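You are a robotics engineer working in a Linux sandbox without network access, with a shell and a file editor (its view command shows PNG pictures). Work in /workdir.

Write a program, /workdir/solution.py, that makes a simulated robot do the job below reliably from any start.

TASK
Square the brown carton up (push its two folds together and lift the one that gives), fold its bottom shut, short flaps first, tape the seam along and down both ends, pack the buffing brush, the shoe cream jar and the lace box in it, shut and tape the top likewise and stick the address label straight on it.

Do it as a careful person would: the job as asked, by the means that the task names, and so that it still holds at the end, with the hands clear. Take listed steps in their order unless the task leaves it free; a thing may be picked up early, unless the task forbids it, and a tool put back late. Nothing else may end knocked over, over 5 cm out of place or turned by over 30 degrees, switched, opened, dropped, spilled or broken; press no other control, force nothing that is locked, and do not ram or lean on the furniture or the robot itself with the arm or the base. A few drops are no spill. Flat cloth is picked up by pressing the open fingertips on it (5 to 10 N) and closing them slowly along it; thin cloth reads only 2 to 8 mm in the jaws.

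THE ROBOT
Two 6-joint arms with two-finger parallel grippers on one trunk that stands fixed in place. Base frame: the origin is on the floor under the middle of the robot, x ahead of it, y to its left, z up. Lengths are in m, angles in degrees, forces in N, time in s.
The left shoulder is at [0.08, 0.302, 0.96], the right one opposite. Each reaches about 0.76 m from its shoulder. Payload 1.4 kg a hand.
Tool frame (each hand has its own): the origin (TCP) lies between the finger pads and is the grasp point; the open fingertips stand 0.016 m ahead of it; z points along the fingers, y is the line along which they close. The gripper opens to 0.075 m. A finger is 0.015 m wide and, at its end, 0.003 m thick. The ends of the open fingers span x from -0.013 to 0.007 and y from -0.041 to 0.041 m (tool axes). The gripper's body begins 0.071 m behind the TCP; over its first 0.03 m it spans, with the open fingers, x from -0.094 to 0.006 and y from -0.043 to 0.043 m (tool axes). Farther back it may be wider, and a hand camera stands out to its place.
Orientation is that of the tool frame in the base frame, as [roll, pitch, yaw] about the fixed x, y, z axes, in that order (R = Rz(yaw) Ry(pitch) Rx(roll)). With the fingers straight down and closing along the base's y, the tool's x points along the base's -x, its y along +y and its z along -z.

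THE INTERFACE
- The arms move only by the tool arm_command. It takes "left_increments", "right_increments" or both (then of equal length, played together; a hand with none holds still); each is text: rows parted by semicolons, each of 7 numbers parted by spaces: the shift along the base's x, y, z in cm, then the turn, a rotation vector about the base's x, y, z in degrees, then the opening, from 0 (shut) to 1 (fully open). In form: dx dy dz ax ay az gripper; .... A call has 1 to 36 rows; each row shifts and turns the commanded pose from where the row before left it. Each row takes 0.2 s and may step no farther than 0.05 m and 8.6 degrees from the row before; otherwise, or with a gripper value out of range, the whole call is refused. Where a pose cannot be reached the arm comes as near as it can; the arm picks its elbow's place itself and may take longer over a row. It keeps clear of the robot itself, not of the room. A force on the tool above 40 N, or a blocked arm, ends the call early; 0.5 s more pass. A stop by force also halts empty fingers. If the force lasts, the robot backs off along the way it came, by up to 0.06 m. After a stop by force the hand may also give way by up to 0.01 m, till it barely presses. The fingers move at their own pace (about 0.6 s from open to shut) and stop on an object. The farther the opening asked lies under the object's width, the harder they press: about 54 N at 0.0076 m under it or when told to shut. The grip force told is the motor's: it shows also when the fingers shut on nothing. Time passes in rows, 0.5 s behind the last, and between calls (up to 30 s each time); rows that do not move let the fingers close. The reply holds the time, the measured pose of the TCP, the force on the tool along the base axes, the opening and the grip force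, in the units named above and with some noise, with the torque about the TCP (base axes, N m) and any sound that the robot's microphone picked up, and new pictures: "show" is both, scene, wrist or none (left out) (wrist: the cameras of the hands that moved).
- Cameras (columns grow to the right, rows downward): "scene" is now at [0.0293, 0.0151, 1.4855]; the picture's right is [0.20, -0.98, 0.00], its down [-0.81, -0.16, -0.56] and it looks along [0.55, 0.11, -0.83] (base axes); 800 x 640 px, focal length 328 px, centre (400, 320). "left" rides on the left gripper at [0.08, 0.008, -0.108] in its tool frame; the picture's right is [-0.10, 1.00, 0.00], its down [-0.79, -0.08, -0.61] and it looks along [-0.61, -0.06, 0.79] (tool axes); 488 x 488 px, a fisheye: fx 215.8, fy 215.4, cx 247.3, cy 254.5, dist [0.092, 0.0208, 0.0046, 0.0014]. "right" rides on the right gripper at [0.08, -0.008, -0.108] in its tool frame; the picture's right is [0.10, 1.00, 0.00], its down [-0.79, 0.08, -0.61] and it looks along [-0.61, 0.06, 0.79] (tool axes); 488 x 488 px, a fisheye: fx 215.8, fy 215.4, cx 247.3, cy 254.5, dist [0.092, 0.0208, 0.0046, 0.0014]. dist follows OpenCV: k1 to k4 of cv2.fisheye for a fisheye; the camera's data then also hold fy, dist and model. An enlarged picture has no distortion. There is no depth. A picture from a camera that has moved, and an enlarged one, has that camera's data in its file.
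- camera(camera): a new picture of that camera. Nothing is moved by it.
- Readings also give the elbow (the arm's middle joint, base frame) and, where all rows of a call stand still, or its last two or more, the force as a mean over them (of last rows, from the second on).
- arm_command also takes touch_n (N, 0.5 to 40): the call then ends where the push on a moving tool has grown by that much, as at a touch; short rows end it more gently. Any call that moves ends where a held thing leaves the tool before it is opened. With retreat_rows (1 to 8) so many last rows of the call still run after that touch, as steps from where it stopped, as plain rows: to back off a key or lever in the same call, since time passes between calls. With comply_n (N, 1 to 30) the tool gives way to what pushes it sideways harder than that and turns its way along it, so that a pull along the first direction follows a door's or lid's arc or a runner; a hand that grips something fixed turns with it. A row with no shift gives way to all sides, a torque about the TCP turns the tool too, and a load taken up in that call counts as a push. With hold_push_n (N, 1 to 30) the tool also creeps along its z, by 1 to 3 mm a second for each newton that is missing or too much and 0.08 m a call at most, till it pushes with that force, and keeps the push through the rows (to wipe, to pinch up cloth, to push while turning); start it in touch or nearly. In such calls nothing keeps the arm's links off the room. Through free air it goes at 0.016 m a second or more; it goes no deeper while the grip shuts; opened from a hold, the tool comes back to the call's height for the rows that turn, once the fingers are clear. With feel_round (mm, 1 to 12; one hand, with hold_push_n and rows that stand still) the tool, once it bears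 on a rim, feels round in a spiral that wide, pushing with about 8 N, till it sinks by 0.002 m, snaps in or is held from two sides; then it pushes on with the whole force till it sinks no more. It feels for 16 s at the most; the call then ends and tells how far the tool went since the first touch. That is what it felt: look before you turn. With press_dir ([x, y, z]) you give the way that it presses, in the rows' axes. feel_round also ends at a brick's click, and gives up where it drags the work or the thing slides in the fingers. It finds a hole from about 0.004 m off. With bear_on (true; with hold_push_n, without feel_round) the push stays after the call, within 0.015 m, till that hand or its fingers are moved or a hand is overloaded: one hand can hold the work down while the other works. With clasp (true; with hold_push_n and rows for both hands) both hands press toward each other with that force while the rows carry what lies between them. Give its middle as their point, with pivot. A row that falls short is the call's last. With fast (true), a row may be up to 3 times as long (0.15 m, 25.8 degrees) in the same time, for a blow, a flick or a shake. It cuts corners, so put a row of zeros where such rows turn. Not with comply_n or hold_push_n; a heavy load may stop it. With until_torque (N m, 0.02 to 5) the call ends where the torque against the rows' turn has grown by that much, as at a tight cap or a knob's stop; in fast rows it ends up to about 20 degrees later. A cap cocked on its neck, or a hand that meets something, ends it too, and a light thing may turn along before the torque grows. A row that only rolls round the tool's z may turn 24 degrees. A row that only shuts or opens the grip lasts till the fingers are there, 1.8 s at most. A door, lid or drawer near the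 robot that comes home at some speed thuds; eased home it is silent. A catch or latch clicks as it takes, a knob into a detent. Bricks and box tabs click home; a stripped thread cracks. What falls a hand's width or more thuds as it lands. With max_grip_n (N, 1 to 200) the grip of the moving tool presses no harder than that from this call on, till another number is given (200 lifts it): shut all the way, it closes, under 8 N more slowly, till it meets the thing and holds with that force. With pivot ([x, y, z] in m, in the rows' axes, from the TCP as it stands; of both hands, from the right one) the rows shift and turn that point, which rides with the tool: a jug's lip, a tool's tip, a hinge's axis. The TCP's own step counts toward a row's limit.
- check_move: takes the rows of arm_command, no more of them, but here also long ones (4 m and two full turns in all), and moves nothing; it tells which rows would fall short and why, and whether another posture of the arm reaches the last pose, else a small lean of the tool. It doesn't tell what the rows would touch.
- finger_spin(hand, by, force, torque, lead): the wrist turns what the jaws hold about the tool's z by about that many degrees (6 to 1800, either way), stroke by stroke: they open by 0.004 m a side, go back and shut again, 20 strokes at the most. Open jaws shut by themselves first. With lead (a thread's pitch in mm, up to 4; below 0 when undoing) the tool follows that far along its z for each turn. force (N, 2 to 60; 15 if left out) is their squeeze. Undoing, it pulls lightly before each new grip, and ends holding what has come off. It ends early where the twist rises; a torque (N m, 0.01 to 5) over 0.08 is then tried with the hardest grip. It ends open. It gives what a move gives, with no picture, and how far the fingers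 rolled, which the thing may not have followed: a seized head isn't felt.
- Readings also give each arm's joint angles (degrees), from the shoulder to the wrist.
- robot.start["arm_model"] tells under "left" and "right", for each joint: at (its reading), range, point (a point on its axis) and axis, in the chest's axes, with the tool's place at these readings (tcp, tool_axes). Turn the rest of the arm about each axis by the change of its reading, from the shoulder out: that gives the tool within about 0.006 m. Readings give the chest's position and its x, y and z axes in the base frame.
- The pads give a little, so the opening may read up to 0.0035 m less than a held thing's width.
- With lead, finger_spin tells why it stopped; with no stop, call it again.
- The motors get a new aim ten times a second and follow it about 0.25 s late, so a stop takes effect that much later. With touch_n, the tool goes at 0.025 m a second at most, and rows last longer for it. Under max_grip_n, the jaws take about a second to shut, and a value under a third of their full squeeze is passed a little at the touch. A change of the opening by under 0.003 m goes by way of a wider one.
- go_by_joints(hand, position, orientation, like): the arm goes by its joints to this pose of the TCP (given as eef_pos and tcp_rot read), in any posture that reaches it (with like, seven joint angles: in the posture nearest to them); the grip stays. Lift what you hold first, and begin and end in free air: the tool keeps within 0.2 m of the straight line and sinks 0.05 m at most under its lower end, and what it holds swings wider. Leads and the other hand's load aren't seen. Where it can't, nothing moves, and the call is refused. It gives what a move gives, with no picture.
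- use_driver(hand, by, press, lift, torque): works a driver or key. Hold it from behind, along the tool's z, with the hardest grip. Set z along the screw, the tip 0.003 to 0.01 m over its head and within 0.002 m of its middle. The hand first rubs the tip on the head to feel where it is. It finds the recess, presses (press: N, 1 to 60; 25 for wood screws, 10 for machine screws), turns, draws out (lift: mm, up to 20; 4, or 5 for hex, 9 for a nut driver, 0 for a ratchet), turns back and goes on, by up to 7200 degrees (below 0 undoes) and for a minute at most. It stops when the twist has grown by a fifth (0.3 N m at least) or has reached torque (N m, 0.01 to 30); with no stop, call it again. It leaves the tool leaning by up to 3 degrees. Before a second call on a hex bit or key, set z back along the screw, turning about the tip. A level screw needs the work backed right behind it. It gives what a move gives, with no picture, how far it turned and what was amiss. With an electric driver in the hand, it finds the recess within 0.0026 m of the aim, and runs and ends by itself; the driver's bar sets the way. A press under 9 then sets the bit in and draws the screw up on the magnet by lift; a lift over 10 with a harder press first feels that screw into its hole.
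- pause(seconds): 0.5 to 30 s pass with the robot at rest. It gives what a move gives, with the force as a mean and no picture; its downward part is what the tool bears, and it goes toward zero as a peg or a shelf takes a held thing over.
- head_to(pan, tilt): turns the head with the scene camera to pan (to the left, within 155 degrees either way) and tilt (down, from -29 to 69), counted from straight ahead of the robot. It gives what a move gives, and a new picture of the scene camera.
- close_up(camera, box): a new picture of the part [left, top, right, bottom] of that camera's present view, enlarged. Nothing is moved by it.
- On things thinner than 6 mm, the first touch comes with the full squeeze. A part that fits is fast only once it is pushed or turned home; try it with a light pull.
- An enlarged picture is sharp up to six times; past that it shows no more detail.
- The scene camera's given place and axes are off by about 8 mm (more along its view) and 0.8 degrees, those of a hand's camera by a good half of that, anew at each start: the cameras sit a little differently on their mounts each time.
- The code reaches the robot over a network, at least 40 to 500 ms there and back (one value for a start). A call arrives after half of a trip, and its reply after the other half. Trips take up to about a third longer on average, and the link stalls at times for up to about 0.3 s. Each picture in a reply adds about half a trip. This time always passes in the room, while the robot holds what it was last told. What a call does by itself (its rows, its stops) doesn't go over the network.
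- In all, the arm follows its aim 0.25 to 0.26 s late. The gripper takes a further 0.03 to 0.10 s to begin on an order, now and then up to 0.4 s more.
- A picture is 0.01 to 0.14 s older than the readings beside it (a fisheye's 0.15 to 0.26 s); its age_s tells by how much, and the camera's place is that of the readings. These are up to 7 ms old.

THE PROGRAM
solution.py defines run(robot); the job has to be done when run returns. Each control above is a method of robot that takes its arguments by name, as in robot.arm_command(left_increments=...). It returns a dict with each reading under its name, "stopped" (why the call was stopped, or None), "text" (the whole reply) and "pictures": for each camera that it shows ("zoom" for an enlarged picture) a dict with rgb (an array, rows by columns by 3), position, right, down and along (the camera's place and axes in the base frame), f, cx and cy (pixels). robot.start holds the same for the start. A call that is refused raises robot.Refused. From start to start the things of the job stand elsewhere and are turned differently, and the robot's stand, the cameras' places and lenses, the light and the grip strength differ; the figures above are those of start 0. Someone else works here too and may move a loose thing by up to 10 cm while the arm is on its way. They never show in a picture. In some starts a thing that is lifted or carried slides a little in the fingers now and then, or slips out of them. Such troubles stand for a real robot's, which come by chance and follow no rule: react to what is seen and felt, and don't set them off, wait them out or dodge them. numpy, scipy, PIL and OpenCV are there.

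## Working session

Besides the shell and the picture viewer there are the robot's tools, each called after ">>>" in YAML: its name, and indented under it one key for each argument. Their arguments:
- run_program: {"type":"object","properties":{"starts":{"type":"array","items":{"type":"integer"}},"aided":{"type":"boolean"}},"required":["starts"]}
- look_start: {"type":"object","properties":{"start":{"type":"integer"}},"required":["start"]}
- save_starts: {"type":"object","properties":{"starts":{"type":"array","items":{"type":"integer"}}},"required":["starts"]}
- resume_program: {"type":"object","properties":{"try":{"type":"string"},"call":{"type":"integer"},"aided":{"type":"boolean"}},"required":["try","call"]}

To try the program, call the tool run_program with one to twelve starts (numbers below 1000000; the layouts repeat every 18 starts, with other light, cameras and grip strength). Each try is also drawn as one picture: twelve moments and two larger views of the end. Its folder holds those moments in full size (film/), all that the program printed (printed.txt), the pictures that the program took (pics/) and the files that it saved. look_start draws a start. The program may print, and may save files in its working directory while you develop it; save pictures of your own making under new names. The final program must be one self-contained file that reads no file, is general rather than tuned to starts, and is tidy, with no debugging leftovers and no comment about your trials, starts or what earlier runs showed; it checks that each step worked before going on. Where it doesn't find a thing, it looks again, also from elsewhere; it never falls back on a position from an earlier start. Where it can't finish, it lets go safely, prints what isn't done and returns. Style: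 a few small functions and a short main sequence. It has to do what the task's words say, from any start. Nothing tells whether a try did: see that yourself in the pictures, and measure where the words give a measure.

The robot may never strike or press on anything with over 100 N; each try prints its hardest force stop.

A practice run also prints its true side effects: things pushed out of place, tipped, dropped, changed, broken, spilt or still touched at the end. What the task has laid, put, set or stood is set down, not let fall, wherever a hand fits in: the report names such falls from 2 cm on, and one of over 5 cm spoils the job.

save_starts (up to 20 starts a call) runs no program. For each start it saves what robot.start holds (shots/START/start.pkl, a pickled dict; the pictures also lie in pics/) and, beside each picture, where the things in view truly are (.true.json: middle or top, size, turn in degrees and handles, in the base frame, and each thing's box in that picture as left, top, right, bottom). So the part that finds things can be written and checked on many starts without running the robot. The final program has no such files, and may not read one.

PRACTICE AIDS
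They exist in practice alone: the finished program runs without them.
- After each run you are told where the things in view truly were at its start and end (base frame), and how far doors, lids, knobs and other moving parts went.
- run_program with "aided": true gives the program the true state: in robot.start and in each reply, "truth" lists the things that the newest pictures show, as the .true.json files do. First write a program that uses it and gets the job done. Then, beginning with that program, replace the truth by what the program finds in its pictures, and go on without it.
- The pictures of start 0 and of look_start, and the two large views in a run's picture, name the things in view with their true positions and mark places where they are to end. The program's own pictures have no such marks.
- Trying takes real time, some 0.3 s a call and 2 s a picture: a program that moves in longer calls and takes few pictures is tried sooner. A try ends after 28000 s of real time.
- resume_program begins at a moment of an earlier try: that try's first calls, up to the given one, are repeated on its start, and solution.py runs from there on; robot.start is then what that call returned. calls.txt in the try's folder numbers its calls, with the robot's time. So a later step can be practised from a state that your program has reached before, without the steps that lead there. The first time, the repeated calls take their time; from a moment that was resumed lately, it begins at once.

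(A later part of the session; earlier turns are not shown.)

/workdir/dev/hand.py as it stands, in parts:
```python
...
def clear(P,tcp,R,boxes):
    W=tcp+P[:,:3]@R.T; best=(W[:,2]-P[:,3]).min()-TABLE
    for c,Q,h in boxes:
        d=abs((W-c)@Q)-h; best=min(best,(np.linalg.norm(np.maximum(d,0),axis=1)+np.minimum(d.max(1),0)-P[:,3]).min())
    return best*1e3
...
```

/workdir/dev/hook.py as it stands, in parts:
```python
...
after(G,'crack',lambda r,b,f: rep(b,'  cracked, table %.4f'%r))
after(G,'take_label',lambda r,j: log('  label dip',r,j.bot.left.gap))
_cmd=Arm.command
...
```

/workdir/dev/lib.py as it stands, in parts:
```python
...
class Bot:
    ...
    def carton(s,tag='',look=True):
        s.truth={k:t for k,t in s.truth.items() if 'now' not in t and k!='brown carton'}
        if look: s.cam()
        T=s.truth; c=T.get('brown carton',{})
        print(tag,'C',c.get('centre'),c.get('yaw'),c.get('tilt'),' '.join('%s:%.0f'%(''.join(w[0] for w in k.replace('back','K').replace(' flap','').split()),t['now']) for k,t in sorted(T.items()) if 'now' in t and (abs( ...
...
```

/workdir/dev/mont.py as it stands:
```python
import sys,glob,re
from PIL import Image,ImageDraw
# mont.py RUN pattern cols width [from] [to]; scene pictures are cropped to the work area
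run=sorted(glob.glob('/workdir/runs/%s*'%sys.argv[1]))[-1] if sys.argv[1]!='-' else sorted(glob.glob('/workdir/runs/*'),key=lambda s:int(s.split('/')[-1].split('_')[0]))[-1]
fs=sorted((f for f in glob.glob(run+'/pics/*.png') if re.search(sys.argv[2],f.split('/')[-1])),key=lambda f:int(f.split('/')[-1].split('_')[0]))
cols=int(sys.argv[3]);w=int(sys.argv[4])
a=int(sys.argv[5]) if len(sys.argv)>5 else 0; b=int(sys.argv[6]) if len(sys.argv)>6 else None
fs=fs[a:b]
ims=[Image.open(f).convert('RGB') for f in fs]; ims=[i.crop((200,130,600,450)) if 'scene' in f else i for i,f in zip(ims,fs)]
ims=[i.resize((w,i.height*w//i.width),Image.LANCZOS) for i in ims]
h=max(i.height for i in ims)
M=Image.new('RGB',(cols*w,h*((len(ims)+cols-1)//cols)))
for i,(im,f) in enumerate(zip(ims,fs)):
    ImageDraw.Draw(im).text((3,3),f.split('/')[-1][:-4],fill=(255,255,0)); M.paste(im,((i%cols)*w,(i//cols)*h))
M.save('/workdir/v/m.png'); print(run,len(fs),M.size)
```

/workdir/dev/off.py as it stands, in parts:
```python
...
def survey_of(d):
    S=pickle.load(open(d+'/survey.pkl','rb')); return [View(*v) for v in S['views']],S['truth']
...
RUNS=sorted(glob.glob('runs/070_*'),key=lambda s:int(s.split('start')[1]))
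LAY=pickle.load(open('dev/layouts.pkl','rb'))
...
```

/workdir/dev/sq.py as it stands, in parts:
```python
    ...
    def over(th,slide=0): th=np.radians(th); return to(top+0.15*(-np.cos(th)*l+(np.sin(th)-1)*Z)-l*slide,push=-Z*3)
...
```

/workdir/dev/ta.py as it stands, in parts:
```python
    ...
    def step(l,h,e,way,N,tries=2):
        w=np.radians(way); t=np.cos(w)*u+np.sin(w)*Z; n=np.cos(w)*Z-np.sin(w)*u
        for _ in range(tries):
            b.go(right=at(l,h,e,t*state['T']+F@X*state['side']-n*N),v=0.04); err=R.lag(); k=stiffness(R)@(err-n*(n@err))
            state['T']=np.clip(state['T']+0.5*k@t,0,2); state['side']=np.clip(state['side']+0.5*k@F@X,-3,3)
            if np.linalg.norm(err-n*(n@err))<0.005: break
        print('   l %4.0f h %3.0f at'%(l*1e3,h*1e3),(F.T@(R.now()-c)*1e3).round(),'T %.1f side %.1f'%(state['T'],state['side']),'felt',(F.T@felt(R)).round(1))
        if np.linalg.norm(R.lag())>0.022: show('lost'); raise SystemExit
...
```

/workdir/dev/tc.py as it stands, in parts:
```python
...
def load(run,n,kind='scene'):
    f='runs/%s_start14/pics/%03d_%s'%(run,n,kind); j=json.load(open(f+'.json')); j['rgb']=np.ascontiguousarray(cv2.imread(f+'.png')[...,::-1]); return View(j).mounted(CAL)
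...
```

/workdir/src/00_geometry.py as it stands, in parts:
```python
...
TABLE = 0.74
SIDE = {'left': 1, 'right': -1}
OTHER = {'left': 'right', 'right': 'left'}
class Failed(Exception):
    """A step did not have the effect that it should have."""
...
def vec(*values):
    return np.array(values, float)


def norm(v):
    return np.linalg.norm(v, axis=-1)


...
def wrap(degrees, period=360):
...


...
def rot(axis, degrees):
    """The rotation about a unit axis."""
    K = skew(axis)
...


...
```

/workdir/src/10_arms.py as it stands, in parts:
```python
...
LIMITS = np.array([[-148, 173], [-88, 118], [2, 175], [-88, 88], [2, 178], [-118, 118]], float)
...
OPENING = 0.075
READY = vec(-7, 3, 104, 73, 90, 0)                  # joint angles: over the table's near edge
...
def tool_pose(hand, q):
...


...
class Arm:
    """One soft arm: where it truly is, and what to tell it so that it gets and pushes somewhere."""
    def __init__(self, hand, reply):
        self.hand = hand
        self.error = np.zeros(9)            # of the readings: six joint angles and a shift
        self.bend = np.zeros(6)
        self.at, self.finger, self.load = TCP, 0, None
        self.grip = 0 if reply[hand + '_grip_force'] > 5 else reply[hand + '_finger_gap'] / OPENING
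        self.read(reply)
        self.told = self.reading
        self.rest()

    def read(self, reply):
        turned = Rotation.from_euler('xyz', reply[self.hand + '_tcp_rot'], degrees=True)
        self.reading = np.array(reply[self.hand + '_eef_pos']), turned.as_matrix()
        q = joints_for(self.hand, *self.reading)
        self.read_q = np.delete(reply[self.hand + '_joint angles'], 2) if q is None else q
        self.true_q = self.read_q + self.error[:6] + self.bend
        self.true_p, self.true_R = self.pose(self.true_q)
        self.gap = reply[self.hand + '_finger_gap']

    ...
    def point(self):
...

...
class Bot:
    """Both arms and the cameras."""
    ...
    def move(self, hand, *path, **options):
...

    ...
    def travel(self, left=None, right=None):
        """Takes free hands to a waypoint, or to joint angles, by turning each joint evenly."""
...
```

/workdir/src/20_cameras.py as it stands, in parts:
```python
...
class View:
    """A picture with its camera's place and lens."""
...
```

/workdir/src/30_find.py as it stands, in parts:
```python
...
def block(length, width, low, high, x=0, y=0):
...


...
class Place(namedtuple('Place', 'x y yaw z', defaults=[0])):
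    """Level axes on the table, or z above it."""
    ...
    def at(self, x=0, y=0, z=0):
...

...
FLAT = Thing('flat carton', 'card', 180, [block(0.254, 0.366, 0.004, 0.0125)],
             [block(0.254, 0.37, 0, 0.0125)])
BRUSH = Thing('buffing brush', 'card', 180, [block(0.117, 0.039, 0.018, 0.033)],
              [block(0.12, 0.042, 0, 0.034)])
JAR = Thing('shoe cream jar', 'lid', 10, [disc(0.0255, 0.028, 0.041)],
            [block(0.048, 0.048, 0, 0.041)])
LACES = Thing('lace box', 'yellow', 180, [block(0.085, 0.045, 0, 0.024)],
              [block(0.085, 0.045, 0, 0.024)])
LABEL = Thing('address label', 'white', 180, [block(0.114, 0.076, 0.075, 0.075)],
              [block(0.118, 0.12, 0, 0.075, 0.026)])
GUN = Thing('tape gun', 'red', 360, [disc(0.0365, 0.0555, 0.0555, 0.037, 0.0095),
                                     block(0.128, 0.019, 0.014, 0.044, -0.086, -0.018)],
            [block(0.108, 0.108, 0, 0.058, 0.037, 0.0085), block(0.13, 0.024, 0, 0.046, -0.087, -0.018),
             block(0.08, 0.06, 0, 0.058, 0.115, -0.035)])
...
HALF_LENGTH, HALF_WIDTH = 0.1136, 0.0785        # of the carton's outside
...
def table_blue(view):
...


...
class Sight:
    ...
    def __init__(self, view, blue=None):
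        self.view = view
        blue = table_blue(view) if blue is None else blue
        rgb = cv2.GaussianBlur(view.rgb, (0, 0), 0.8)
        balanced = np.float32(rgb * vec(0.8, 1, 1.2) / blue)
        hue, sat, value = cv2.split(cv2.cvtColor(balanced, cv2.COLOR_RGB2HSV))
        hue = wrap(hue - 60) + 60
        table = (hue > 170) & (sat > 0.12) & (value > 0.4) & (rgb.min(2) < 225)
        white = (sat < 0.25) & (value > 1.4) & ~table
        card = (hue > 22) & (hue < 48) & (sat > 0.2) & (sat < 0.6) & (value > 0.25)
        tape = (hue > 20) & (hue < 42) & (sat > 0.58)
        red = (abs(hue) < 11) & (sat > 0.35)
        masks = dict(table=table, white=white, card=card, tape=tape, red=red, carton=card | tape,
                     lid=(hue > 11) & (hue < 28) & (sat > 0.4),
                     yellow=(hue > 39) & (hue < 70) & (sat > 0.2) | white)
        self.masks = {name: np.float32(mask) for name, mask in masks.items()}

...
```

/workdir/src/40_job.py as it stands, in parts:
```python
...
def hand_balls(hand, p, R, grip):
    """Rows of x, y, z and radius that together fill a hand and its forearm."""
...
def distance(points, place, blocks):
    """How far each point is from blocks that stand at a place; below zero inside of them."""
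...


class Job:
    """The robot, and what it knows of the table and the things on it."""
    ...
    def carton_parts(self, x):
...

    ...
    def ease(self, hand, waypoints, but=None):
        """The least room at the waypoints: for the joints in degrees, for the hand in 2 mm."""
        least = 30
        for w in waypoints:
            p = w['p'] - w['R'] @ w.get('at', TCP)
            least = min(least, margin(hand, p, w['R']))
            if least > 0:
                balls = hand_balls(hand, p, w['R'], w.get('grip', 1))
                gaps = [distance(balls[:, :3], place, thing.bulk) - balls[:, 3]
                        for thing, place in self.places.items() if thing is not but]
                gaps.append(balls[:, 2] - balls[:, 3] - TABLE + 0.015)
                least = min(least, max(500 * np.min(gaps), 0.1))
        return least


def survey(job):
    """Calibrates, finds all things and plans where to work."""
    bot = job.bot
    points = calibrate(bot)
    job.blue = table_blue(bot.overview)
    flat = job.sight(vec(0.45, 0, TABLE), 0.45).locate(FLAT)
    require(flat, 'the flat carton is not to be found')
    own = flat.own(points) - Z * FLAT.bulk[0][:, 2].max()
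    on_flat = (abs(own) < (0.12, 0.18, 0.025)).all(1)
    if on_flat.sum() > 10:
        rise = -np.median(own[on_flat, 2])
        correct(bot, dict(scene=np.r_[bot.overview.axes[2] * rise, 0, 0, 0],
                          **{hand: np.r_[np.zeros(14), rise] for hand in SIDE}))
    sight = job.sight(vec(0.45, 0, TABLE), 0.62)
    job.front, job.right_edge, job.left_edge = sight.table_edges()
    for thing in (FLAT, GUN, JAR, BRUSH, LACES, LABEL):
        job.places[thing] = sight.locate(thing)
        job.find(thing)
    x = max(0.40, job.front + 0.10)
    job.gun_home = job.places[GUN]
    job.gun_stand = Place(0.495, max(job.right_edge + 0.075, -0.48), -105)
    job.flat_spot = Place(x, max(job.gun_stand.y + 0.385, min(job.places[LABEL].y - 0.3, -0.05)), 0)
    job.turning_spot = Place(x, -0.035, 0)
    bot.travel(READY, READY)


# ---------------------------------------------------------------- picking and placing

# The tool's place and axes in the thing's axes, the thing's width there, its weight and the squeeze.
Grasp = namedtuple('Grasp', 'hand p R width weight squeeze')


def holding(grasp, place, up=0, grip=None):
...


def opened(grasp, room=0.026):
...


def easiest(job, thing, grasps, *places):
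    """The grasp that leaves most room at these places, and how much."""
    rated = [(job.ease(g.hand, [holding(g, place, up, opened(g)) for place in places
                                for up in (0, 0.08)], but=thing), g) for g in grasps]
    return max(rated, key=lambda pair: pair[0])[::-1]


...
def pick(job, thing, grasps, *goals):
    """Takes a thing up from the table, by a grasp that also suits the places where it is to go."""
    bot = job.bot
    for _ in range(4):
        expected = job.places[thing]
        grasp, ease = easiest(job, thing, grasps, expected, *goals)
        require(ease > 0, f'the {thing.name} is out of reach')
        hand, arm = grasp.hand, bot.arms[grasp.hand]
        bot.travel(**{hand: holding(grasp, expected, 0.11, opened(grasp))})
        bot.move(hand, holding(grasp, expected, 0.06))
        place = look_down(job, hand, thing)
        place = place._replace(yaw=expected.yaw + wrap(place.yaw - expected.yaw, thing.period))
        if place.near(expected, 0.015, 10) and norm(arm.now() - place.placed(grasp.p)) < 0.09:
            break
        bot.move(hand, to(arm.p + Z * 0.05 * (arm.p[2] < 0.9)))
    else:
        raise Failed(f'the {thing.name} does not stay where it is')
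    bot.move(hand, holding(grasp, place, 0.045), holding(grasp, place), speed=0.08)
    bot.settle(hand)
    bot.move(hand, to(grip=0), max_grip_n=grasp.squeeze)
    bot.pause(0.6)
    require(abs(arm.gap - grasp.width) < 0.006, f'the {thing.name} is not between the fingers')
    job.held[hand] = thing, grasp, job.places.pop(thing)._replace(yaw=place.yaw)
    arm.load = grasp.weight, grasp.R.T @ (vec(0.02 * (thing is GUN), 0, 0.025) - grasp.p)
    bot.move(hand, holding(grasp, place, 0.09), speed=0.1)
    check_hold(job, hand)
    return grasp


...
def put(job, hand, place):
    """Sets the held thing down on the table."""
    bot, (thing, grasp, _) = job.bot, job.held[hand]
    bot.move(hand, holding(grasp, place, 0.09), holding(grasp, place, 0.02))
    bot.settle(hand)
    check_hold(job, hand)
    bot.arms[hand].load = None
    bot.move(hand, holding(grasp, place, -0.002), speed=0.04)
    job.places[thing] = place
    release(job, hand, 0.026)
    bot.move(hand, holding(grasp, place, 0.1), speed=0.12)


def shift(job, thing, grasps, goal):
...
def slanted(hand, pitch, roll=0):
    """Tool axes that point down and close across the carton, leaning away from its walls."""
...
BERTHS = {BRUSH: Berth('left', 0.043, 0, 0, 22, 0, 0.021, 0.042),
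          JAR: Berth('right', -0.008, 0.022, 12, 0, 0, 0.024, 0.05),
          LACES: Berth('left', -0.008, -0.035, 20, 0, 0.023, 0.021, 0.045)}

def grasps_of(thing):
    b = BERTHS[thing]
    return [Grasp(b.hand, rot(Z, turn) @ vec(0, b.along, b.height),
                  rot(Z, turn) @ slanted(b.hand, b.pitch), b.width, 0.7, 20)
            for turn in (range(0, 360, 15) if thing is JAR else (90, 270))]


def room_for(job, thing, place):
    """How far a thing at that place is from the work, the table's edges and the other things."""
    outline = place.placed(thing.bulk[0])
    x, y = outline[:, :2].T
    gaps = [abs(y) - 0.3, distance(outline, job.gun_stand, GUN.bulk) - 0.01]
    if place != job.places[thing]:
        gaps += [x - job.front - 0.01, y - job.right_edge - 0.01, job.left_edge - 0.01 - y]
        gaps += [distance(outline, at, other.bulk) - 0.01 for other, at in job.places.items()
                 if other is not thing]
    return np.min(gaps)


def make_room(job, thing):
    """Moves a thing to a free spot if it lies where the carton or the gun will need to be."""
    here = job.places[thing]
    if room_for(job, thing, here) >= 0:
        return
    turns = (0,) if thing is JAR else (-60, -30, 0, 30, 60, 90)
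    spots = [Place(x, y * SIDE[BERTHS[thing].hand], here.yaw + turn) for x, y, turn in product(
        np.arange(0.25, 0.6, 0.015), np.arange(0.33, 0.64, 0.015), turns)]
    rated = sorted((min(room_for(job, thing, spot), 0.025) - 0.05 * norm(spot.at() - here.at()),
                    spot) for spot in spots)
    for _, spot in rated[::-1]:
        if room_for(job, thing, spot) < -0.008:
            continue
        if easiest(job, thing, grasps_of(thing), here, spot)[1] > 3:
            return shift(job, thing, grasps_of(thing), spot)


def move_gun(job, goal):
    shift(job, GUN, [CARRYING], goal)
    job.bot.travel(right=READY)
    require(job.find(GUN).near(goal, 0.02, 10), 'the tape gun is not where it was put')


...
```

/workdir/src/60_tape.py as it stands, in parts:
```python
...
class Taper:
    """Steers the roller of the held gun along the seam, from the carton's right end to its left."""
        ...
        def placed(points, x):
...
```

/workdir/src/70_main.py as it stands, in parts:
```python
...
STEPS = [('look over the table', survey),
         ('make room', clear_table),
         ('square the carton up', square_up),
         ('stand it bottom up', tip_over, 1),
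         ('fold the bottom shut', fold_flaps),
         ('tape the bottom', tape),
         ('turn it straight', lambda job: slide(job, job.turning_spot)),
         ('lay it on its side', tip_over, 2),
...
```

View /workdir/runs/071_start14/film.png

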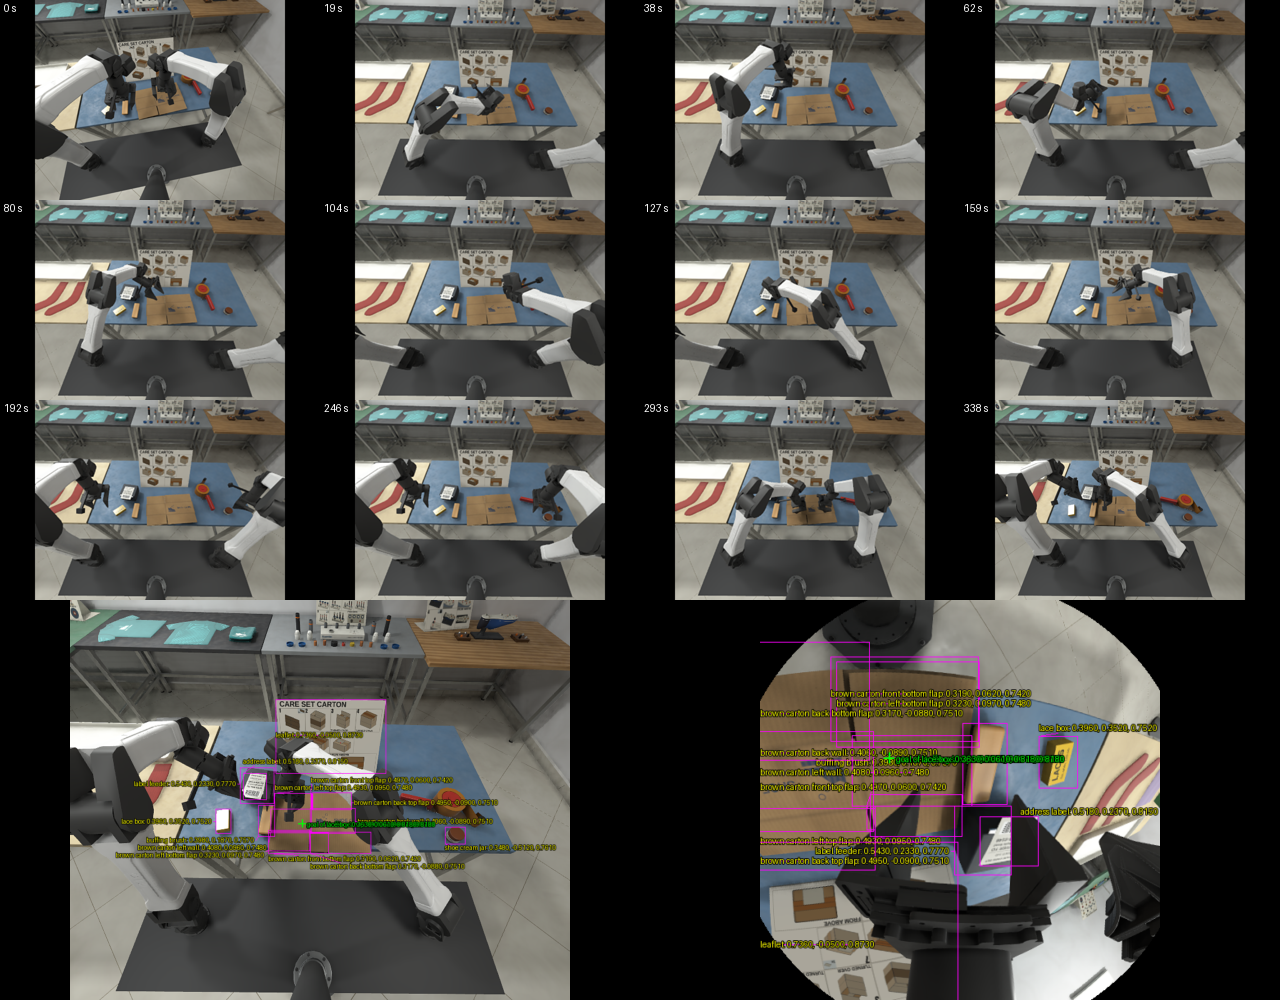

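```bash
cd /workdir; cat > dev/t1.py <<'E'
exec(open('dev/off.py').read())
for n,L in sorted(LAY.items()) if isinstance(LAY,dict) else enumerate(LAY):
    print(n,{k.split()[-1]:(round(t['centre'][0]*1e3),round(t['centre'][1]*1e3),round(t['yaw'])) for k,t in L.items() if isinstance(t,dict) and 'flap' not in k and 'wall' not in k},{k:t for k,t in L.items() if not isinstance(t,dict)})
E
python3 dev/t1.py | cut -c1-330; python3 dev/mont.py 071_start7 'right|zoom' 4 300 -8; grep -v ease runs/071_start7/log.txt | cut -c1-200 | tail -14
```

```text
0 {'gun': (540, -180, 12), 'feeder': (615, 424, -76), 'brush': (440, 364, -118), 'box': (391, 545, 121), 'jar': (560, -323, 17)} {'table': (np.float64(0.30040000000000006), np.float64(0.0), np.float64(-0.5343), np.float64(0.7162999999999999)), 'flat': (array([0.4479, 0.0219]), np.float64(-19.885165113855443))}
1 {'gun': (445, -332, -1), 'feeder': (527, 297, -75), 'brush': (368, 178, 0), 'box': (339, 300, -146), 'jar': (507, -470, 24)} {'table': (np.float64(0.22842804037378214), np.float64(-0.5), np.float64(-0.6045130237035589), np.float64(0.6095116576655737)), 'flat': (array([ 0.4322, -0.0696]), np.float64(24.25391972431659))}
2 {'gun': (461, -251, 10), 'feeder': (558, 335, -90), 'brush': (327, 315, -153), 'box': (327, 425, -134), 'jar': (339, -413, -11)} {'table': (np.float64(0.26103854098090795), np.float64(-0.75), np.float64(-0.5687280933180799), np.float64(0.6514325889925622)), 'flat': (array([0.437, 0.035]), np.float64(-0.0))}
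3 {'gun': (545, -228, 6), 'brush': (427, 298, -14), 'box': (481, 458, 92), 'jar': (548, -392, -154)} {'table': (np.float64(0.305773389837884), np.float64(0.5), np.float64(-0.5959288039230363), np.float64(0.6800435185993122)), 'flat': (array([ 0.4492, -0.0113]), np.float64(-18.615692007331038))}
4 {'gun': (411, -251, 10), 'feeder': (508, 335, -90), 'brush': (293, 289, -177), 'box': (308, 471, 125), 'jar': (416, -402, 123)} {'table': (np.float64(0.20510034756852294), np.float64(-0.5), np.float64(-0.5972750774639094), np.float64(0.6495844431340831)), 'flat': (array([0.387, 0.035]), np.float64(-0.0))}
5 {'gun': (609, -294, 2), 'brush': (428, 237, -156), 'box': (468, 376, 17), 'jar': (427, -470, -97)} {'table': (np.float64(0.3299685897603015), np.float64(0.25), np.float64(-0.6339607668758286), np.float64(0.6047743688535326)), 'flat': (array([ 0.4876, -0.0365]), np.float64(-13.339248903363403))}
6 {'feeder': (683, 229, -76), 'brush': (428, 230, 34), 'box': (539, 359, -15), 'jar': (502, -237, -142)} {'table': (np.float64(0.30040000000000006), np.float64(0.0), np.float64(-0.6955), np.float64(0.5525)), 'flat': (array([ 0.5177, -0.0033]), np.float64(77.34744349944204))}
7 {'gun': (441, -264, 1), 'feeder': (454, 342, -91), 'brush': (284, 287, -11), 'box': (284, 387, -175), 'jar': (468, -390, 88)} {'table': (np.float64(0.19020754197751472), np.float64(0.75), np.float64(-0.5973066484987621), np.float64(0.6459493734321259)), 'flat': (array([0.4124, 0.03  ]), np.float64(1.7183580016554572))}
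8 {'gun': (511, -251, 10), 'feeder': (608, 335, -90), 'brush': (358, 298, 106), 'box': (368, 456, -25), 'jar': (493, -442, 90)} {'table': (np.float64(0.29046782989971187), np.float64(-0.5), np.float64(-0.5769494568003644), np.float64(0.4101597569479523)), 'flat': (array([0.487, 0.035]), np.float64(-0.0))}
9 {'gun': (461, -351, 10), 'feeder': (558, 235, -90), 'brush': (319, 203, 94), 'box': (373, 331, 157), 'jar': (343, -495, -158)} {'table': (np.float64(0.25880000000000003), np.float64(0.0), np.float64(-0.6044999999999999), np.float64(0.5238999999999999)), 'flat': (array([ 0.437, -0.065]), np.float64(-0.0))}
10 {'gun': (411, -351, 10), 'feeder': (508, 235, -90), 'brush': (268, 209, -34), 'box': (381, 361, -94), 'jar': (354, -534, 30)} {'table': (np.float64(0.19120000000000004), np.float64(0.0), np.float64(-0.6149), np.float64(0.5395)), 'flat': (array([ 0.387, -0.065]), np.float64(-0.0))}
11 {'gun': (411, -351, 10), 'feeder': (508, 235, -90), 'brush': (362, 168, -159), 'box': (290, 372, 67), 'jar': (352, -515, 86)} {'table': (np.float64(0.18953473010611036), np.float64(-0.25), np.float64(-0.5557286546198572), np.float64(0.5484153586083914)), 'flat': (array([ 0.387, -0.065]), np.float64(-0.0))}
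12 {'gun': (411, -301, 10), 'feeder': (508, 285, -90), 'brush': (393, 254, 100), 'box': (283, 348, 100), 'jar': (425, -432, 83)} {'table': (np.float64(0.06903083039358283), np.float64(19.75), np.float64(-0.911791984646068), np.float64(-0.46220764153030297)), 'flat': (array([ 0.387, -0.015]), np.float64(-0.0))}
13 {'gun': (443, -365, 15), 'feeder': (522, 191, -94), 'leaflet': (729, -75, -91), 'brush': (346, 162, 52), 'box': (329, 315, 134), 'jar': (300, -527, -60)} {'table': (np.float64(0.20053651681587545), np.float64(1.5), np.float64(-0.5964606902928682), np.float64(0.26345092262256875)), 'flat': (array([ 0.3902, -0.101 ]), np.float6
14 {'gun': (556, -381, 8), 'feeder': (543, 233, -98), 'leaflet': (736, -50, -89), 'brush': (392, 166, -3), 'box': (396, 291, 132), 'jar': (402, -534, -166)} {'table': (np.float64(0.30286299120531085), np.float64(-0.75), np.float64(-0.6987450683853583), np.float64(0.5245717971189737)), 'flat': (array([ 0.4242, -0.093 ]), np.float
15 {'gun': (500, -176, 4), 'brush': (447, 332, 1), 'box': (495, 421, -110), 'jar': (499, -302, 28)} {'table': (np.float64(0.29960397106543263), np.float64(-0.25), np.float64(-0.5900889453548035), np.float64(0.659693047642751)), 'flat': (array([0.5305, 0.0375]), np.float64(64.46256560936368))}
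16 {'gun': (439, -327, 10), 'leaflet': (744, -145, -93), 'brush': (403, 205, -44), 'box': (409, 343, -25), 'jar': (326, -480, -180)} {'table': (np.float64(0.22881270644127932), np.float64(-0.5), np.float64(-0.6886269447710931), np.float64(0.54779489969796)), 'flat': (array([ 0.4783, -0.07  ]), np.float64(1.1457628381751035))}
17 {'gun': (428, -276, 9), 'feeder': (562, 309, -59), 'brush': (378, 246, -26), 'box': (432, 375, 83), 'jar': (493, -418, -149)} {'table': (np.float64(0.23540000000000005), np.float64(0.0), np.float64(-0.6591), np.float64(0.5707)), 'flat': (array([ 0.3925, -0.024 ]), np.float64(5.710593137499643))}
/workdir/runs/071_start7 8 (1200, 600)
[112 t203]   locate shoe cream jar  None None true (468 -390 88) z760 tilt 0
[116 t218]   locate shoe cream jar  (471 -397 3) 0.85 0.00 true (468 -390 88) z760 tilt 0
[121 t227]   locate shoe cream jar wrist None None true (468 -390 88) z760 tilt 0
[122 t227]   locate shoe cream jar  None None true (468 -390 88) z760 tilt 0
[126 t241]   locate shoe cream jar  (471 -397 3) 0.85 0.00 true (468 -390 88) z760 tilt 0
[132 t251]   locate shoe cream jar wrist None None true (468 -390 88) z760 tilt 0
[133 t251]   locate shoe cream jar  None None true (468 -390 88) z760 tilt 0
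[137 t266]   locate shoe cream jar  (471 -397 3) 0.84 0.00 true (468 -390 88) z760 tilt 0
[142 t275]   locate shoe cream jar wrist None None true (468 -390 88) z760 tilt 0
[143 t275]   locate shoe cream jar  None None true (468 -390 88) z760 tilt 0
[147 t289]   locate shoe cream jar  (471 -397 3) 0.85 0.00 true (468 -390 88) z760 tilt 0
[148 t290] FAILED make room   File "solution.py", line 966, in shift    put(job, pick(job, thing, grasps, goal).hand, goal)             ~~~~^^^^^^^^^^^^^^^^^^^^^^^^^^  File "solution.py", line 1595, i
[148 t290]  l 306 331 970 lag -2 -0 0 | r 288 -334 973 lag 1 2 1
[149 t290] Kw:178
```

View /workdir/v/m.png

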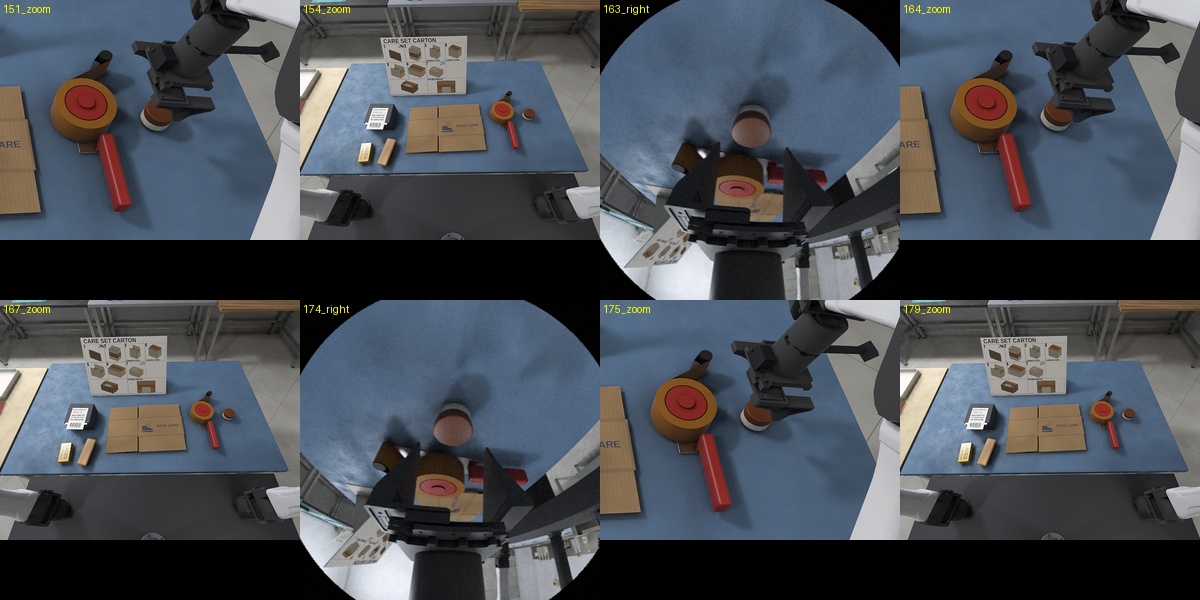

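```bash
cd /workdir; cat >> dev/off.py <<'E'
def pic(f):
    j=json.load(open(f[:-4]+'.json')); j=j.get('camera',j) if isinstance(j.get('camera'),dict) else j
    j['rgb']=cv2.imread(f)[...,::-1].copy(); return j
E
cat runs/071_start7/pics/163_right.json | head -50 | tr -d '\n ' ; echo; cat > dev/t2.py <<'E'
exec(open('dev/off.py').read())
for f,uv in (('runs/071_start7/pics/163_right.png',(247,210)),('runs/071_start7/pics/174_right.png',(250,205))):
    v=View(pic(f)); blue=table_blue(v); rgb=cv2.GaussianBlur(v.rgb,(0,0),.8); h=cv2.cvtColor(np.float32(rgb*vec(.8,1,1.2)/blue),cv2.COLOR_RGB2HSV)
    print(blue); 
    for dv in range(-30,31,10): print([ '%d/%.2f/%.2f'%tuple(h[uv[1]+dv,uv[0]+du]) for du in range(-24,25,12)])
E
python3 dev/t2.py; ls runs/071_start6/pics | grep right.png | tail -4; ls runs/071_start14/pics | grep -E 'right.png|left.png' | tail -4
```

```text
{"position":[0.4882,-0.4925,0.9054],"right":[-0.9838,-0.1778,0.0217],"down":[-0.092,0.6063,0.7899],"along":[-0.1536,0.7751,-0.6128],"f":215.8,"cx":247.3,"cy":254.5,"fy":215.4,"dist":[0.092,0.0208,0.0046,0.0014],"model":"fisheye","age_s":0.195}
[ 78.  99. 123.]
['208/0.24/0.67', '238/0.03/0.66', '19/0.16/0.42', '54/0.02/0.78', '217/0.22/0.64']
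['250/0.08/0.43', '13/0.52/0.39', '17/0.55/0.48', '19/0.50/0.41', '156/0.01/0.69']
['18/0.38/0.96', '16/0.38/0.96', '18/0.42/0.94', '17/0.43/0.97', '16/0.48/0.54']
['12/0.22/1.17', '16/0.35/1.01', '16/0.41/0.96', '17/0.39/0.97', '13/0.32/1.03']
['16/0.20/1.19', '17/0.34/1.06', '19/0.40/0.93', '16/0.35/0.94', '15/0.25/1.05']
['13/0.20/1.09', '17/0.35/1.02', '17/0.41/0.92', '17/0.34/0.92', '350/0.13/0.78']
['216/0.26/0.26', '229/0.16/0.24', '11/0.15/0.55', '214/0.24/0.70', '207/0.32/0.72']
[ 79. 100. 126.]
['210/0.23/0.72', '183/0.04/0.76', '78/0.05/0.75', '122/0.06/0.81', '213/0.31/0.63']
['218/0.11/0.59', '12/0.40/0.36', '14/0.50/0.44', '15/0.49/0.39', '176/0.06/0.86']
['15/0.48/0.70', '18/0.41/0.96', '19/0.47/0.92', '20/0.44/0.93', '7/0.41/0.49']
['18/0.28/1.14', '15/0.38/1.01', '17/0.42/0.96', '15/0.40/0.96', '20/0.35/1.03']
['15/0.24/1.15', '16/0.36/1.00', '17/0.40/0.93', '16/0.34/0.97', '17/0.26/1.04']
['15/0.24/1.15', '16/0.36/1.02', '16/0.38/0.93', '15/0.33/0.95', '17/0.24/0.96']
['215/0.33/0.29', '17/0.31/0.73', '20/0.38/0.91', '336/0.12/0.64', '208/0.32/0.74']
133_right.png
146_right.png
159_right.png
171_right.png
119_right.png
138_right.png
155_right.png
179_left.png
```

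```bash
cd /workdir; sed -i "s/lid=(hue > 11) & (hue < 28) & (sat > 0.4),/lid=(hue > 9) \& (hue < 26) \& (sat > 0.17),/" src/30_find.py; grep -n "lid=" src/30_find.py; cat dev/tf.py; cat >> dev/off.py <<'E'
def fake_job(n):
    L=LAY[n]; job=Job.__new__(Job); job.held={}; job.carton=None; job.turns=0
    def P(k,turn=0,period=180):
        t=L[k]; return Place(*t['centre'][:2],wrap(t['yaw']+turn,period))
    job.places={JAR:P('shoe cream jar',0,10),BRUSH:P('buffing brush'),LACES:P('lace box'),FLAT:Place(*L['flat'][0],L['flat'][1])}
    job.places[GUN]=P('red tape gun',0,360) if 'red tape gun' in L else Place(0.548,-0.384,12)
    if 'label feeder' in L: f=P('label feeder',90); job.places[LABEL]=Place(*f.at(-0.026)[:2],f.yaw)
    else:
        d=[d for d in RUNS if int(d.split('start')[1])==n][0]; t=survey_of(d)[1].get('address label'); job.places[LABEL]=Place(*t['centre'][:2],wrap(t['yaw']+90,180)) if t else Place(0.62,0.3,0)
    job.front,_,job.right_edge,job.left_edge=L['table']
    if n==12: job.front,job.right_edge,job.left_edge=0.19,-0.6,0.6
    if job.left_edge<0.5: job.left_edge=0.55
    plan(job); return job
E
```

```text
131:                     lid=(hue > 9) & (hue < 26) & (sat > 0.17),
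exec(open('/workdir/dev/off.py').read())
ims=[]; names={FLAT.name:None,BRUSH.name:'buffing brush',JAR.name:'shoe cream jar',LACES.name:'lace box',LABEL.name:'address label',GUN.name:'red tape gun'}
for d in RUNS:
  V,T0=survey_of(d); T=start_truth(d); S=[Sight(v,table_blue(V[0])) for v in V]; print(np.round(S[1].table_edges(),3),np.round(S[0].table_edges(),3),end=' ')
  f=S[1].locate(FLAT); print([round(float(np.std(np.float32([V[1].rgb[int(w),int(u),0] for u,w in V[1].project(f.placed(np.array([(x,s*y,0.0125) for x in np.linspace(-0.012,0.012,7) for y in np.linspace(0.06,0.16,30)])))]))),1) for s in(-1,1)],[round(S[1].share('card',[f.placed(block(0.02,0.1,0.0125,0.0125,0,s*0.11))]),2) for s in(-1,1)],[round(S[1].share('card',[f.placed(block(0.04,0.04,0.0125,0.0125,-0.015,s*0.02))]),2) for s in(-1,1)])
  for ks in ((1,)*6,(1,3,2,3,3,2)):
    out=[]; t0=time.time()
    for th,k in zip((FLAT,BRUSH,JAR,LACES,LABEL,GUN),ks):
        if th is FLAT: continue
        pl=S[k].locate(th)
        if pl is None: out.append('NONE'); continue
        t=T[names[th.name]]; c,yaw=t['centre'],t['yaw']+90*(th is LABEL); P=[pl.placed(p) for p in th.parts]
        if th in(LABEL,LACES): out.append('%s %3.0f %3.0f %3.0f %.2f %.2f'%(th.name[:2],(pl.x-c[0])*1e3,(pl.y-c[1])*1e3,wrap(pl.yaw-yaw,th.period)*(th is not JAR),S[k].share(th.colour,P),S[k].share('table',P)))
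    print(d[-2:],' | '.join(out),end='   ')
  print()
```

```bash
cd /workdir; python3 - <<'E'
import re
s=open('src/40_job.py').read()
old=s[s.index("    x = max(0.40, job.front + 0.10)\n"):s.index("# ---------------------------------------------------------------- picking and placing")]
new='''    plan(job)
    bot.travel(READY, READY)


def plan(job):
    """Picks the spots where the gun waits, the carton is squared up and it is turned over."""
    x = max(0.40, job.front + 0.10)
    job.gun_stand = Place(0.495, max(job.right_edge + 0.075, -0.48), -105)
    y = max(job.gun_stand.y + 0.385, min(job.places[LABEL].y - 0.3, -0.05))
    job.flat_spot, job.turning_spot = Place(x, y, 0), Place(x, -0.035, 0)


'''
s=s.replace(old,new)
s=s.replace('''    """Calibrates, finds all things and plans where to work."""''','''    """Calibrates the robot and finds all things."""''')
open('src/40_job.py','w').write(s)
E
cat > dev/dry.py <<'E'
# kinematic dry run of all layouts: margins and clearances
exec(open('/workdir/dev/off.py').read())
import inspect
G=globals(); REC={}; CUR=dict(job=None,step='')
class FakeRobot:
    Refused=Exception
def where():
    names=[(f.function,f.lineno) for f in inspect.stack(0) if f.filename.startswith('src/') and f.filename[4:6] in('40','50','60','70')]
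    return '%s:%d'%names[0]+('<'+names[1][0] if len(names)>1 else '')
def note(kind,val,limit,txt=''):
    if val<limit:
        k=(CUR['step'],kind,where()); 
        if val<REC.get(k,(99,))[0]: REC[k]=(val,txt)
def fread(a,reply):
    pass
_cmd=Arm.command
def fcmd(a):
    r=_cmd(a); job=CUR['job']; p=a.p-a.R@a.point(); a.true_p,a.true_R,a.true_q=p,a.R,a.q; a.gap=a.grip*OPENING
    held=job.held.get(a.hand)
    if held: a.gap=held[1].width
    q=a.q; m=np.minimum(q-LIMITS[:,0],LIMITS[:,1]-q); note('limit '+a.hand[0],m.min(),1.5,'J%d'%(m.argmin()+1)); note('straight '+a.hand[0],q[2]-14,8)
    balls=hand_balls(a.hand,p,a.R,max(a.grip,a.gap/OPENING)); a.balls=balls
    for t,pl in job.places.items():
        if t is FLAT or t is CUR.get('but'): continue
        note('near %s %s'%(a.hand[0],t.name.split()[-1]),1000*(distance(balls[:,:3],pl,t.bulk)-balls[:,3]).min(),6)
    o=job.bot.arms[OTHER[a.hand]]
    if hasattr(o,'balls'): note('hands',1000*(norm(balls[:,None,:3]-o.balls[None,:,:3])-balls[:,3,None]-o.balls[None,:,3]).min(),8)
    if job.carton is not None and job.turns%2:
        c=job.carton._replace(z=0); note('carton '+a.hand[0],1000*(distance(balls[8:,:3],c,[block(2*HALF_WIDTH,2*HALF_LENGTH,0,job.carton.z)])-balls[8:,3]).min(),3 if 'pack' not in CUR['step'] else -99)
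    if held:
        th,g,_=held; R=a.R@g.R.T; pts=p+(np.vstack(th.bulk)-g.p)@R.T
        for t,pl in job.places.items():
            if t is not FLAT: note('load %s-%s'%(th.name.split()[-1],t.name.split()[-1]),1000*distance(pts,pl,t.bulk).min(),3)
    return r
Arm.command=fcmd
Bot.send=lambda *a,**k: None; Bot.pause=lambda *a,**k: None; Bot.heard=lambda *a: False
def require(c,msg):
    if not c and ('reach' in msg): raise Failed(msg)
def carton_near(job):
    if job.carton is None: return
    parts=np.vstack(job.carton_parts((*job.carton[:3],*(job.folds if job.turns%2 else [0]))))
    for t,pl in job.places.items():
        if t is not FLAT: note('carton-'+t.name.split()[-1],1000*distance(parts,pl,t.bulk).min(),12)
Job.see_carton=lambda j,*a,**k: (carton_near(j),(None,vec(0,0,0,0)))[1]
Job.find=lambda j,t,*a,**k: j.places[t]
Taper.see_gun=lambda t: None
def look_down(job,hand,thing): return job.places[thing]
def see_flat(job):
    f=job.places[FLAT]
    if CUR.get('dragged'):
        g=job.flat_spot; f=job.places[FLAT]=Place(g.x,g.y,f.yaw+np.clip(g.yaw-f.yaw,-25,25))
    CUR['dragged']=1; out=f.placed(np.array([(x,y,0.006) for x in np.linspace(-.127,.127,9) for y in np.linspace(-.185,.185,13)]))
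    for t,pl in job.places.items():
        if t is not FLAT: note('flat-'+t.name.split()[-1],1000*distance(out,pl,t.bulk).min(),5)
    return f
def wrapbut(name,which):
    old=G[name]
    def new(job,*a,**k):
        keep=CUR.get('but'); CUR['but']=which(job,*a); r=old(job,*a,**k); CUR['but']=keep; return r
    G[name]=new
wrapbut('pick',lambda j,t,*a:t); wrapbut('put',lambda j,h,*a:j.held[h][0]); wrapbut('take_label',lambda j:LABEL)
_put=put
def put(job,hand,place):
    if CUR['step']=='make room': MOVES.append('%s>(%.0f %.0f %.0f)'%(job.held[hand][0].name.split()[-1],place.x*1e3,place.y*1e3,place.yaw))
    return _put(job,hand,place)
def fake_bot():
    b=Bot.__new__(Bot); b.arms={}
    for h in SIDE:
        p,R=tool_pose(h,READY); b.arms[h]=Arm(h,{h+'_eef_pos':p,h+'_tcp_rot':Rotation.from_matrix(R).as_euler('xyz',degrees=True),h+'_finger_gap':0.075,h+'_grip_force':0,h+'_joint angles':np.insert(READY,2,0)})
    b.left,b.right=b.arms.values(); return b
def crack(bot,flat,_c=crack):
    _c(bot,flat); bot.right.p=flat.at(-0.01,-0.17,0.045); bot.right.true_p=bot.right.p-bot.right.R@bot.right.point(); return TABLE
args=sys.argv[1:]; first,last=(int(x) for x in args[0].split(':')) if args else (1,99)
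ALL={}
for n in ([int(a) for a in args[1:]] or range(18)):
    job=fake_job(n); job.bot=fake_bot(); CUR.update(job=job,dragged=0); REC.clear(); MOVES=[]; t0=time.time(); fail=''
    for i,(name,step,*a) in list(enumerate(STEPS))[1:last]:
        CUR['step']=name
        if i==first: REC.clear()
        try: step(job,*a)
        except Failed as e:
            import traceback; fail='FAILED %s %s %s'%(name,e,[(f.name,f.lineno) for f in traceback.extract_tb(e.__traceback__) if f.filename[4:6] in('40','50','60','70')]); break
    print(n,'flat %.0f %.0f'%(job.flat_spot.x*1e3,job.flat_spot.y*1e3),' '.join(MOVES),'%.0fs'%(time.time()-t0),fail)
    for k,v in REC.items(): ALL.setdefault(k,[]).append('%d:%.0f%s'%(n,*v))
for k,v in ALL.items(): print(k,' '.join(v))
E
timeout 550 python3 dev/dry.py 1:2 2>&1 | cut -c1-250
```

```text
0 flat 400 -50 jar>(580 -360 -3) 0s FAILED make room the right arm cannot reach so far [('clear_table', 12), ('make_room', 273), ('shift', 216), ('put', 212)]
1 flat 400 -50 jar>(385 -450 4) gun>(495 -480 -105) brush>(325 390 0) box>(430 450 -26) 3s 
2 flat 400 -50 gun>(495 -480 -105) brush>(415 390 57) 2s 
3 flat 406 -50 jar>(430 -360 -4) gun>(495 -480 -105) brush>(430 360 -14) 2s 
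4 flat 400 -50 gun>(495 -480 -105) brush>(310 360 3) 2s 
Traceback (most recent call last):
  File "/workdir/dev/dry.py", line 76, in <module>
    job=fake_job(n); job.bot=fake_bot(); CUR.update(job=job,dragged=0); REC.clear(); MOVES=[]; t0=time.time(); fail=''
  File "<string>", line 31, in fake_job
IndexError: list index out of range
```

```bash
cd /workdir; python3 - <<'E'
s=open('dev/off.py').read()
s=s.replace("""d=[d for d in RUNS if int(d.split('start')[1])==n][0]; t=survey_of(d)[1].get('address label');""","""d=[d for d in RUNS if int(d.split('start')[1])==n]; t=d and survey_of(d[0])[1].get('address label');""").replace("else Place(0.62,0.3,0)","else Place(0.63,0.27,0)")
open('dev/off.py','w').write(s)
s=open('src/40_job.py').read()
s=s.replace("least = min(least, max(500 * np.min(gaps), 0.1))","least = min(least, np.logaddexp(0, 500 * np.min(gaps)))")
s=s.replace("for up in (0, 0.08)], but=thing)","for up in (0, HOVER)], but=thing)")
s=s.replace("holding(grasp, expected, 0.11, opened(grasp))","holding(grasp, expected, HOVER, opened(grasp))")
s=s.replace("holding(grasp, place, 0.09), speed=0.1)","holding(grasp, place, HOVER), speed=0.1)")
s=s.replace("bot.move(hand, holding(grasp, place, 0.09), holding(grasp, place, 0.02))","bot.move(hand, holding(grasp, place, HOVER), holding(grasp, place, 0.02))")
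s=s.replace("bot.move(hand, holding(grasp, place, 0.1), speed=0.12)","bot.move(hand, holding(grasp, place, HOVER), speed=0.12)")
s=s.replace("Grasp = namedtuple('Grasp', 'hand p R width weight squeeze')\n","Grasp = namedtuple('Grasp', 'hand p R width weight squeeze')\nHOVER = 0.095\n")
old=s[s.index("    turns = (0,) if thing is JAR"):s.index("def move_gun")]
new='''    best = easiest(job, thing, grasps_of(thing), here)[1]
    grasps = [g for g in grasps_of(thing) if easiest(job, thing, [g], here)[1] >= min(best, 4)]
    turns = (0,) if thing is JAR else (-60, -30, 0, 30, 60, 90)
    spots = [Place(x, y * SIDE[BERTHS[thing].hand], here.yaw + turn) for x, y, turn in product(
        np.arange(0.25, 0.6, 0.015), np.arange(0.33, 0.64, 0.015), turns)]
    rated = sorted((min(room_for(job, thing, spot), 0.025) - 0.05 * norm(spot.at() - here.at()),
                    spot) for spot in spots)
    for _, spot in rated[::-1]:
        if room_for(job, thing, spot) > -0.008 and easiest(job, thing, grasps, spot)[1] > 6:
            return shift(job, thing, grasps, spot)
    raise Failed(f'there is no free spot for the {thing.name}')


'''
s=s.replace(old,new)
open('src/40_job.py','w').write(s)
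E
timeout 550 python3 dev/dry.py 1:2 2>&1 | cut -c1-250
```

```text
0 flat 400 -50 jar>(415 -360 -3) gun>(495 -459 -105) 0s 
1 flat 400 -50 jar>(385 -450 4) gun>(495 -480 -105) brush>(370 405 -30) box>(430 465 -26) 3s 
2 flat 400 -50 gun>(495 -480 -105) brush>(415 390 57) 2s 
3 flat 406 -50 jar>(430 -360 -4) gun>(495 -480 -105) brush>(415 360 -14) 2s 
4 flat 400 -50 gun>(495 -480 -105) brush>(310 360 3) 2s 
5 flat 430 -50 jar>(400 -405 3) gun>(495 -480 -105) brush>(430 450 24) 2s 
6 flat 400 -77 jar>(370 -360 -2) gun>(495 -480 -105) brush>(430 390 94) 2s 
7 flat 400 -50 jar>(415 -390 -2) gun>(495 -480 -105) brush>(295 480 -11) 2s 
8 flat 400 -50 jar>(415 -390 0) gun>(495 -480 -105) brush>(400 360 -14) 2s 
9 flat 400 -65 gun>(495 -480 -105) brush>(370 420 4) box>(490 390 67) 3s 
10 flat 400 -65 gun>(495 -480 -105) brush>(265 390 -94) 1s 
11 flat 400 -65 gun>(495 -480 -105) brush>(430 375 21) 1s 
12 flat 400 -50 jar>(385 -435 3) gun>(495 -480 -105) brush>(400 390 -110) 1s 
13 flat 400 -95 gun>(495 -480 -105) brush>(445 360 -8) box>(295 360 14) 3s 
14 flat 403 -63 jar>(370 -480 4) gun>(495 -480 -105) brush>(400 390 -33) box>(520 390 -78) 3s 
15 flat 400 -50 jar>(430 -360 -2) gun>(495 -480 -105) 0s 
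16 flat 400 -86 gun>(495 -480 -105) brush>(490 390 -44) 1s 
17 flat 400 -50 jar>(415 -390 1) gun>(495 -480 -105) brush>(340 390 -86) 2s 
('make room', 'near l label', 'pick:182<shift') 11:-2 14:-4
('make room', 'near l label', 'pick:180<shift') 12:-5 14:-2
```

```bash
cd /workdir; python3 - <<'E'
s=open('src/40_job.py').read()
old=s[s.index("def grasps_of(thing):"):s.index("def room_for(")]
new='''def grasps_of(thing, *pitches):
    b = BERTHS[thing]
    turns = range(0, 360, 20) if thing is JAR else (90, 270)
    return [Grasp(b.hand, rot(Z, turn) @ vec(0, b.along, b.height),
                  rot(Z, turn) @ slanted(b.hand, pitch), b.width, 0.7, 20)
            for pitch in pitches or [b.pitch] for turn in turns]


'''
s=s.replace(old,new)
s=s.replace('''    best = easiest(job, thing, grasps_of(thing), here)[1]
    grasps = [g for g in grasps_of(thing) if easiest(job, thing, [g], here)[1] >= min(best, 4)]
''','''    eases = [easiest(job, thing, [grasp], here) for grasp in grasps_of(thing, 0, 20, -20)]
    grasps = [grasp for grasp, ease in eases if ease >= min(max(e for _, e in eases), 6)]
''')
open('src/40_job.py','w').write(s)
E
timeout 570 python3 dev/dry.py 1:99 2>&1 | cut -c1-250
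```

```text
0 flat 400 -50 jar>(595 -360 -3) gun>(495 -459 -105) 3s FAILED pack the shoe cream jar the shoe cream jar is out of reach [('pack', 289), ('pick', 169)]
Traceback (most recent call last):
  File "/workdir/dev/dry.py", line 80, in <module>
    try: step(job,*a)
         ~~~~^^^^^^^^
  File "src/70_main.py", line 6, in put_gun_back
    clear = max(job.turning_spot.y, job.gun_home.y + 0.24)
                                    ^^^^^^^^^^^^
AttributeError: 'Job' object has no attribute 'gun_home'
```

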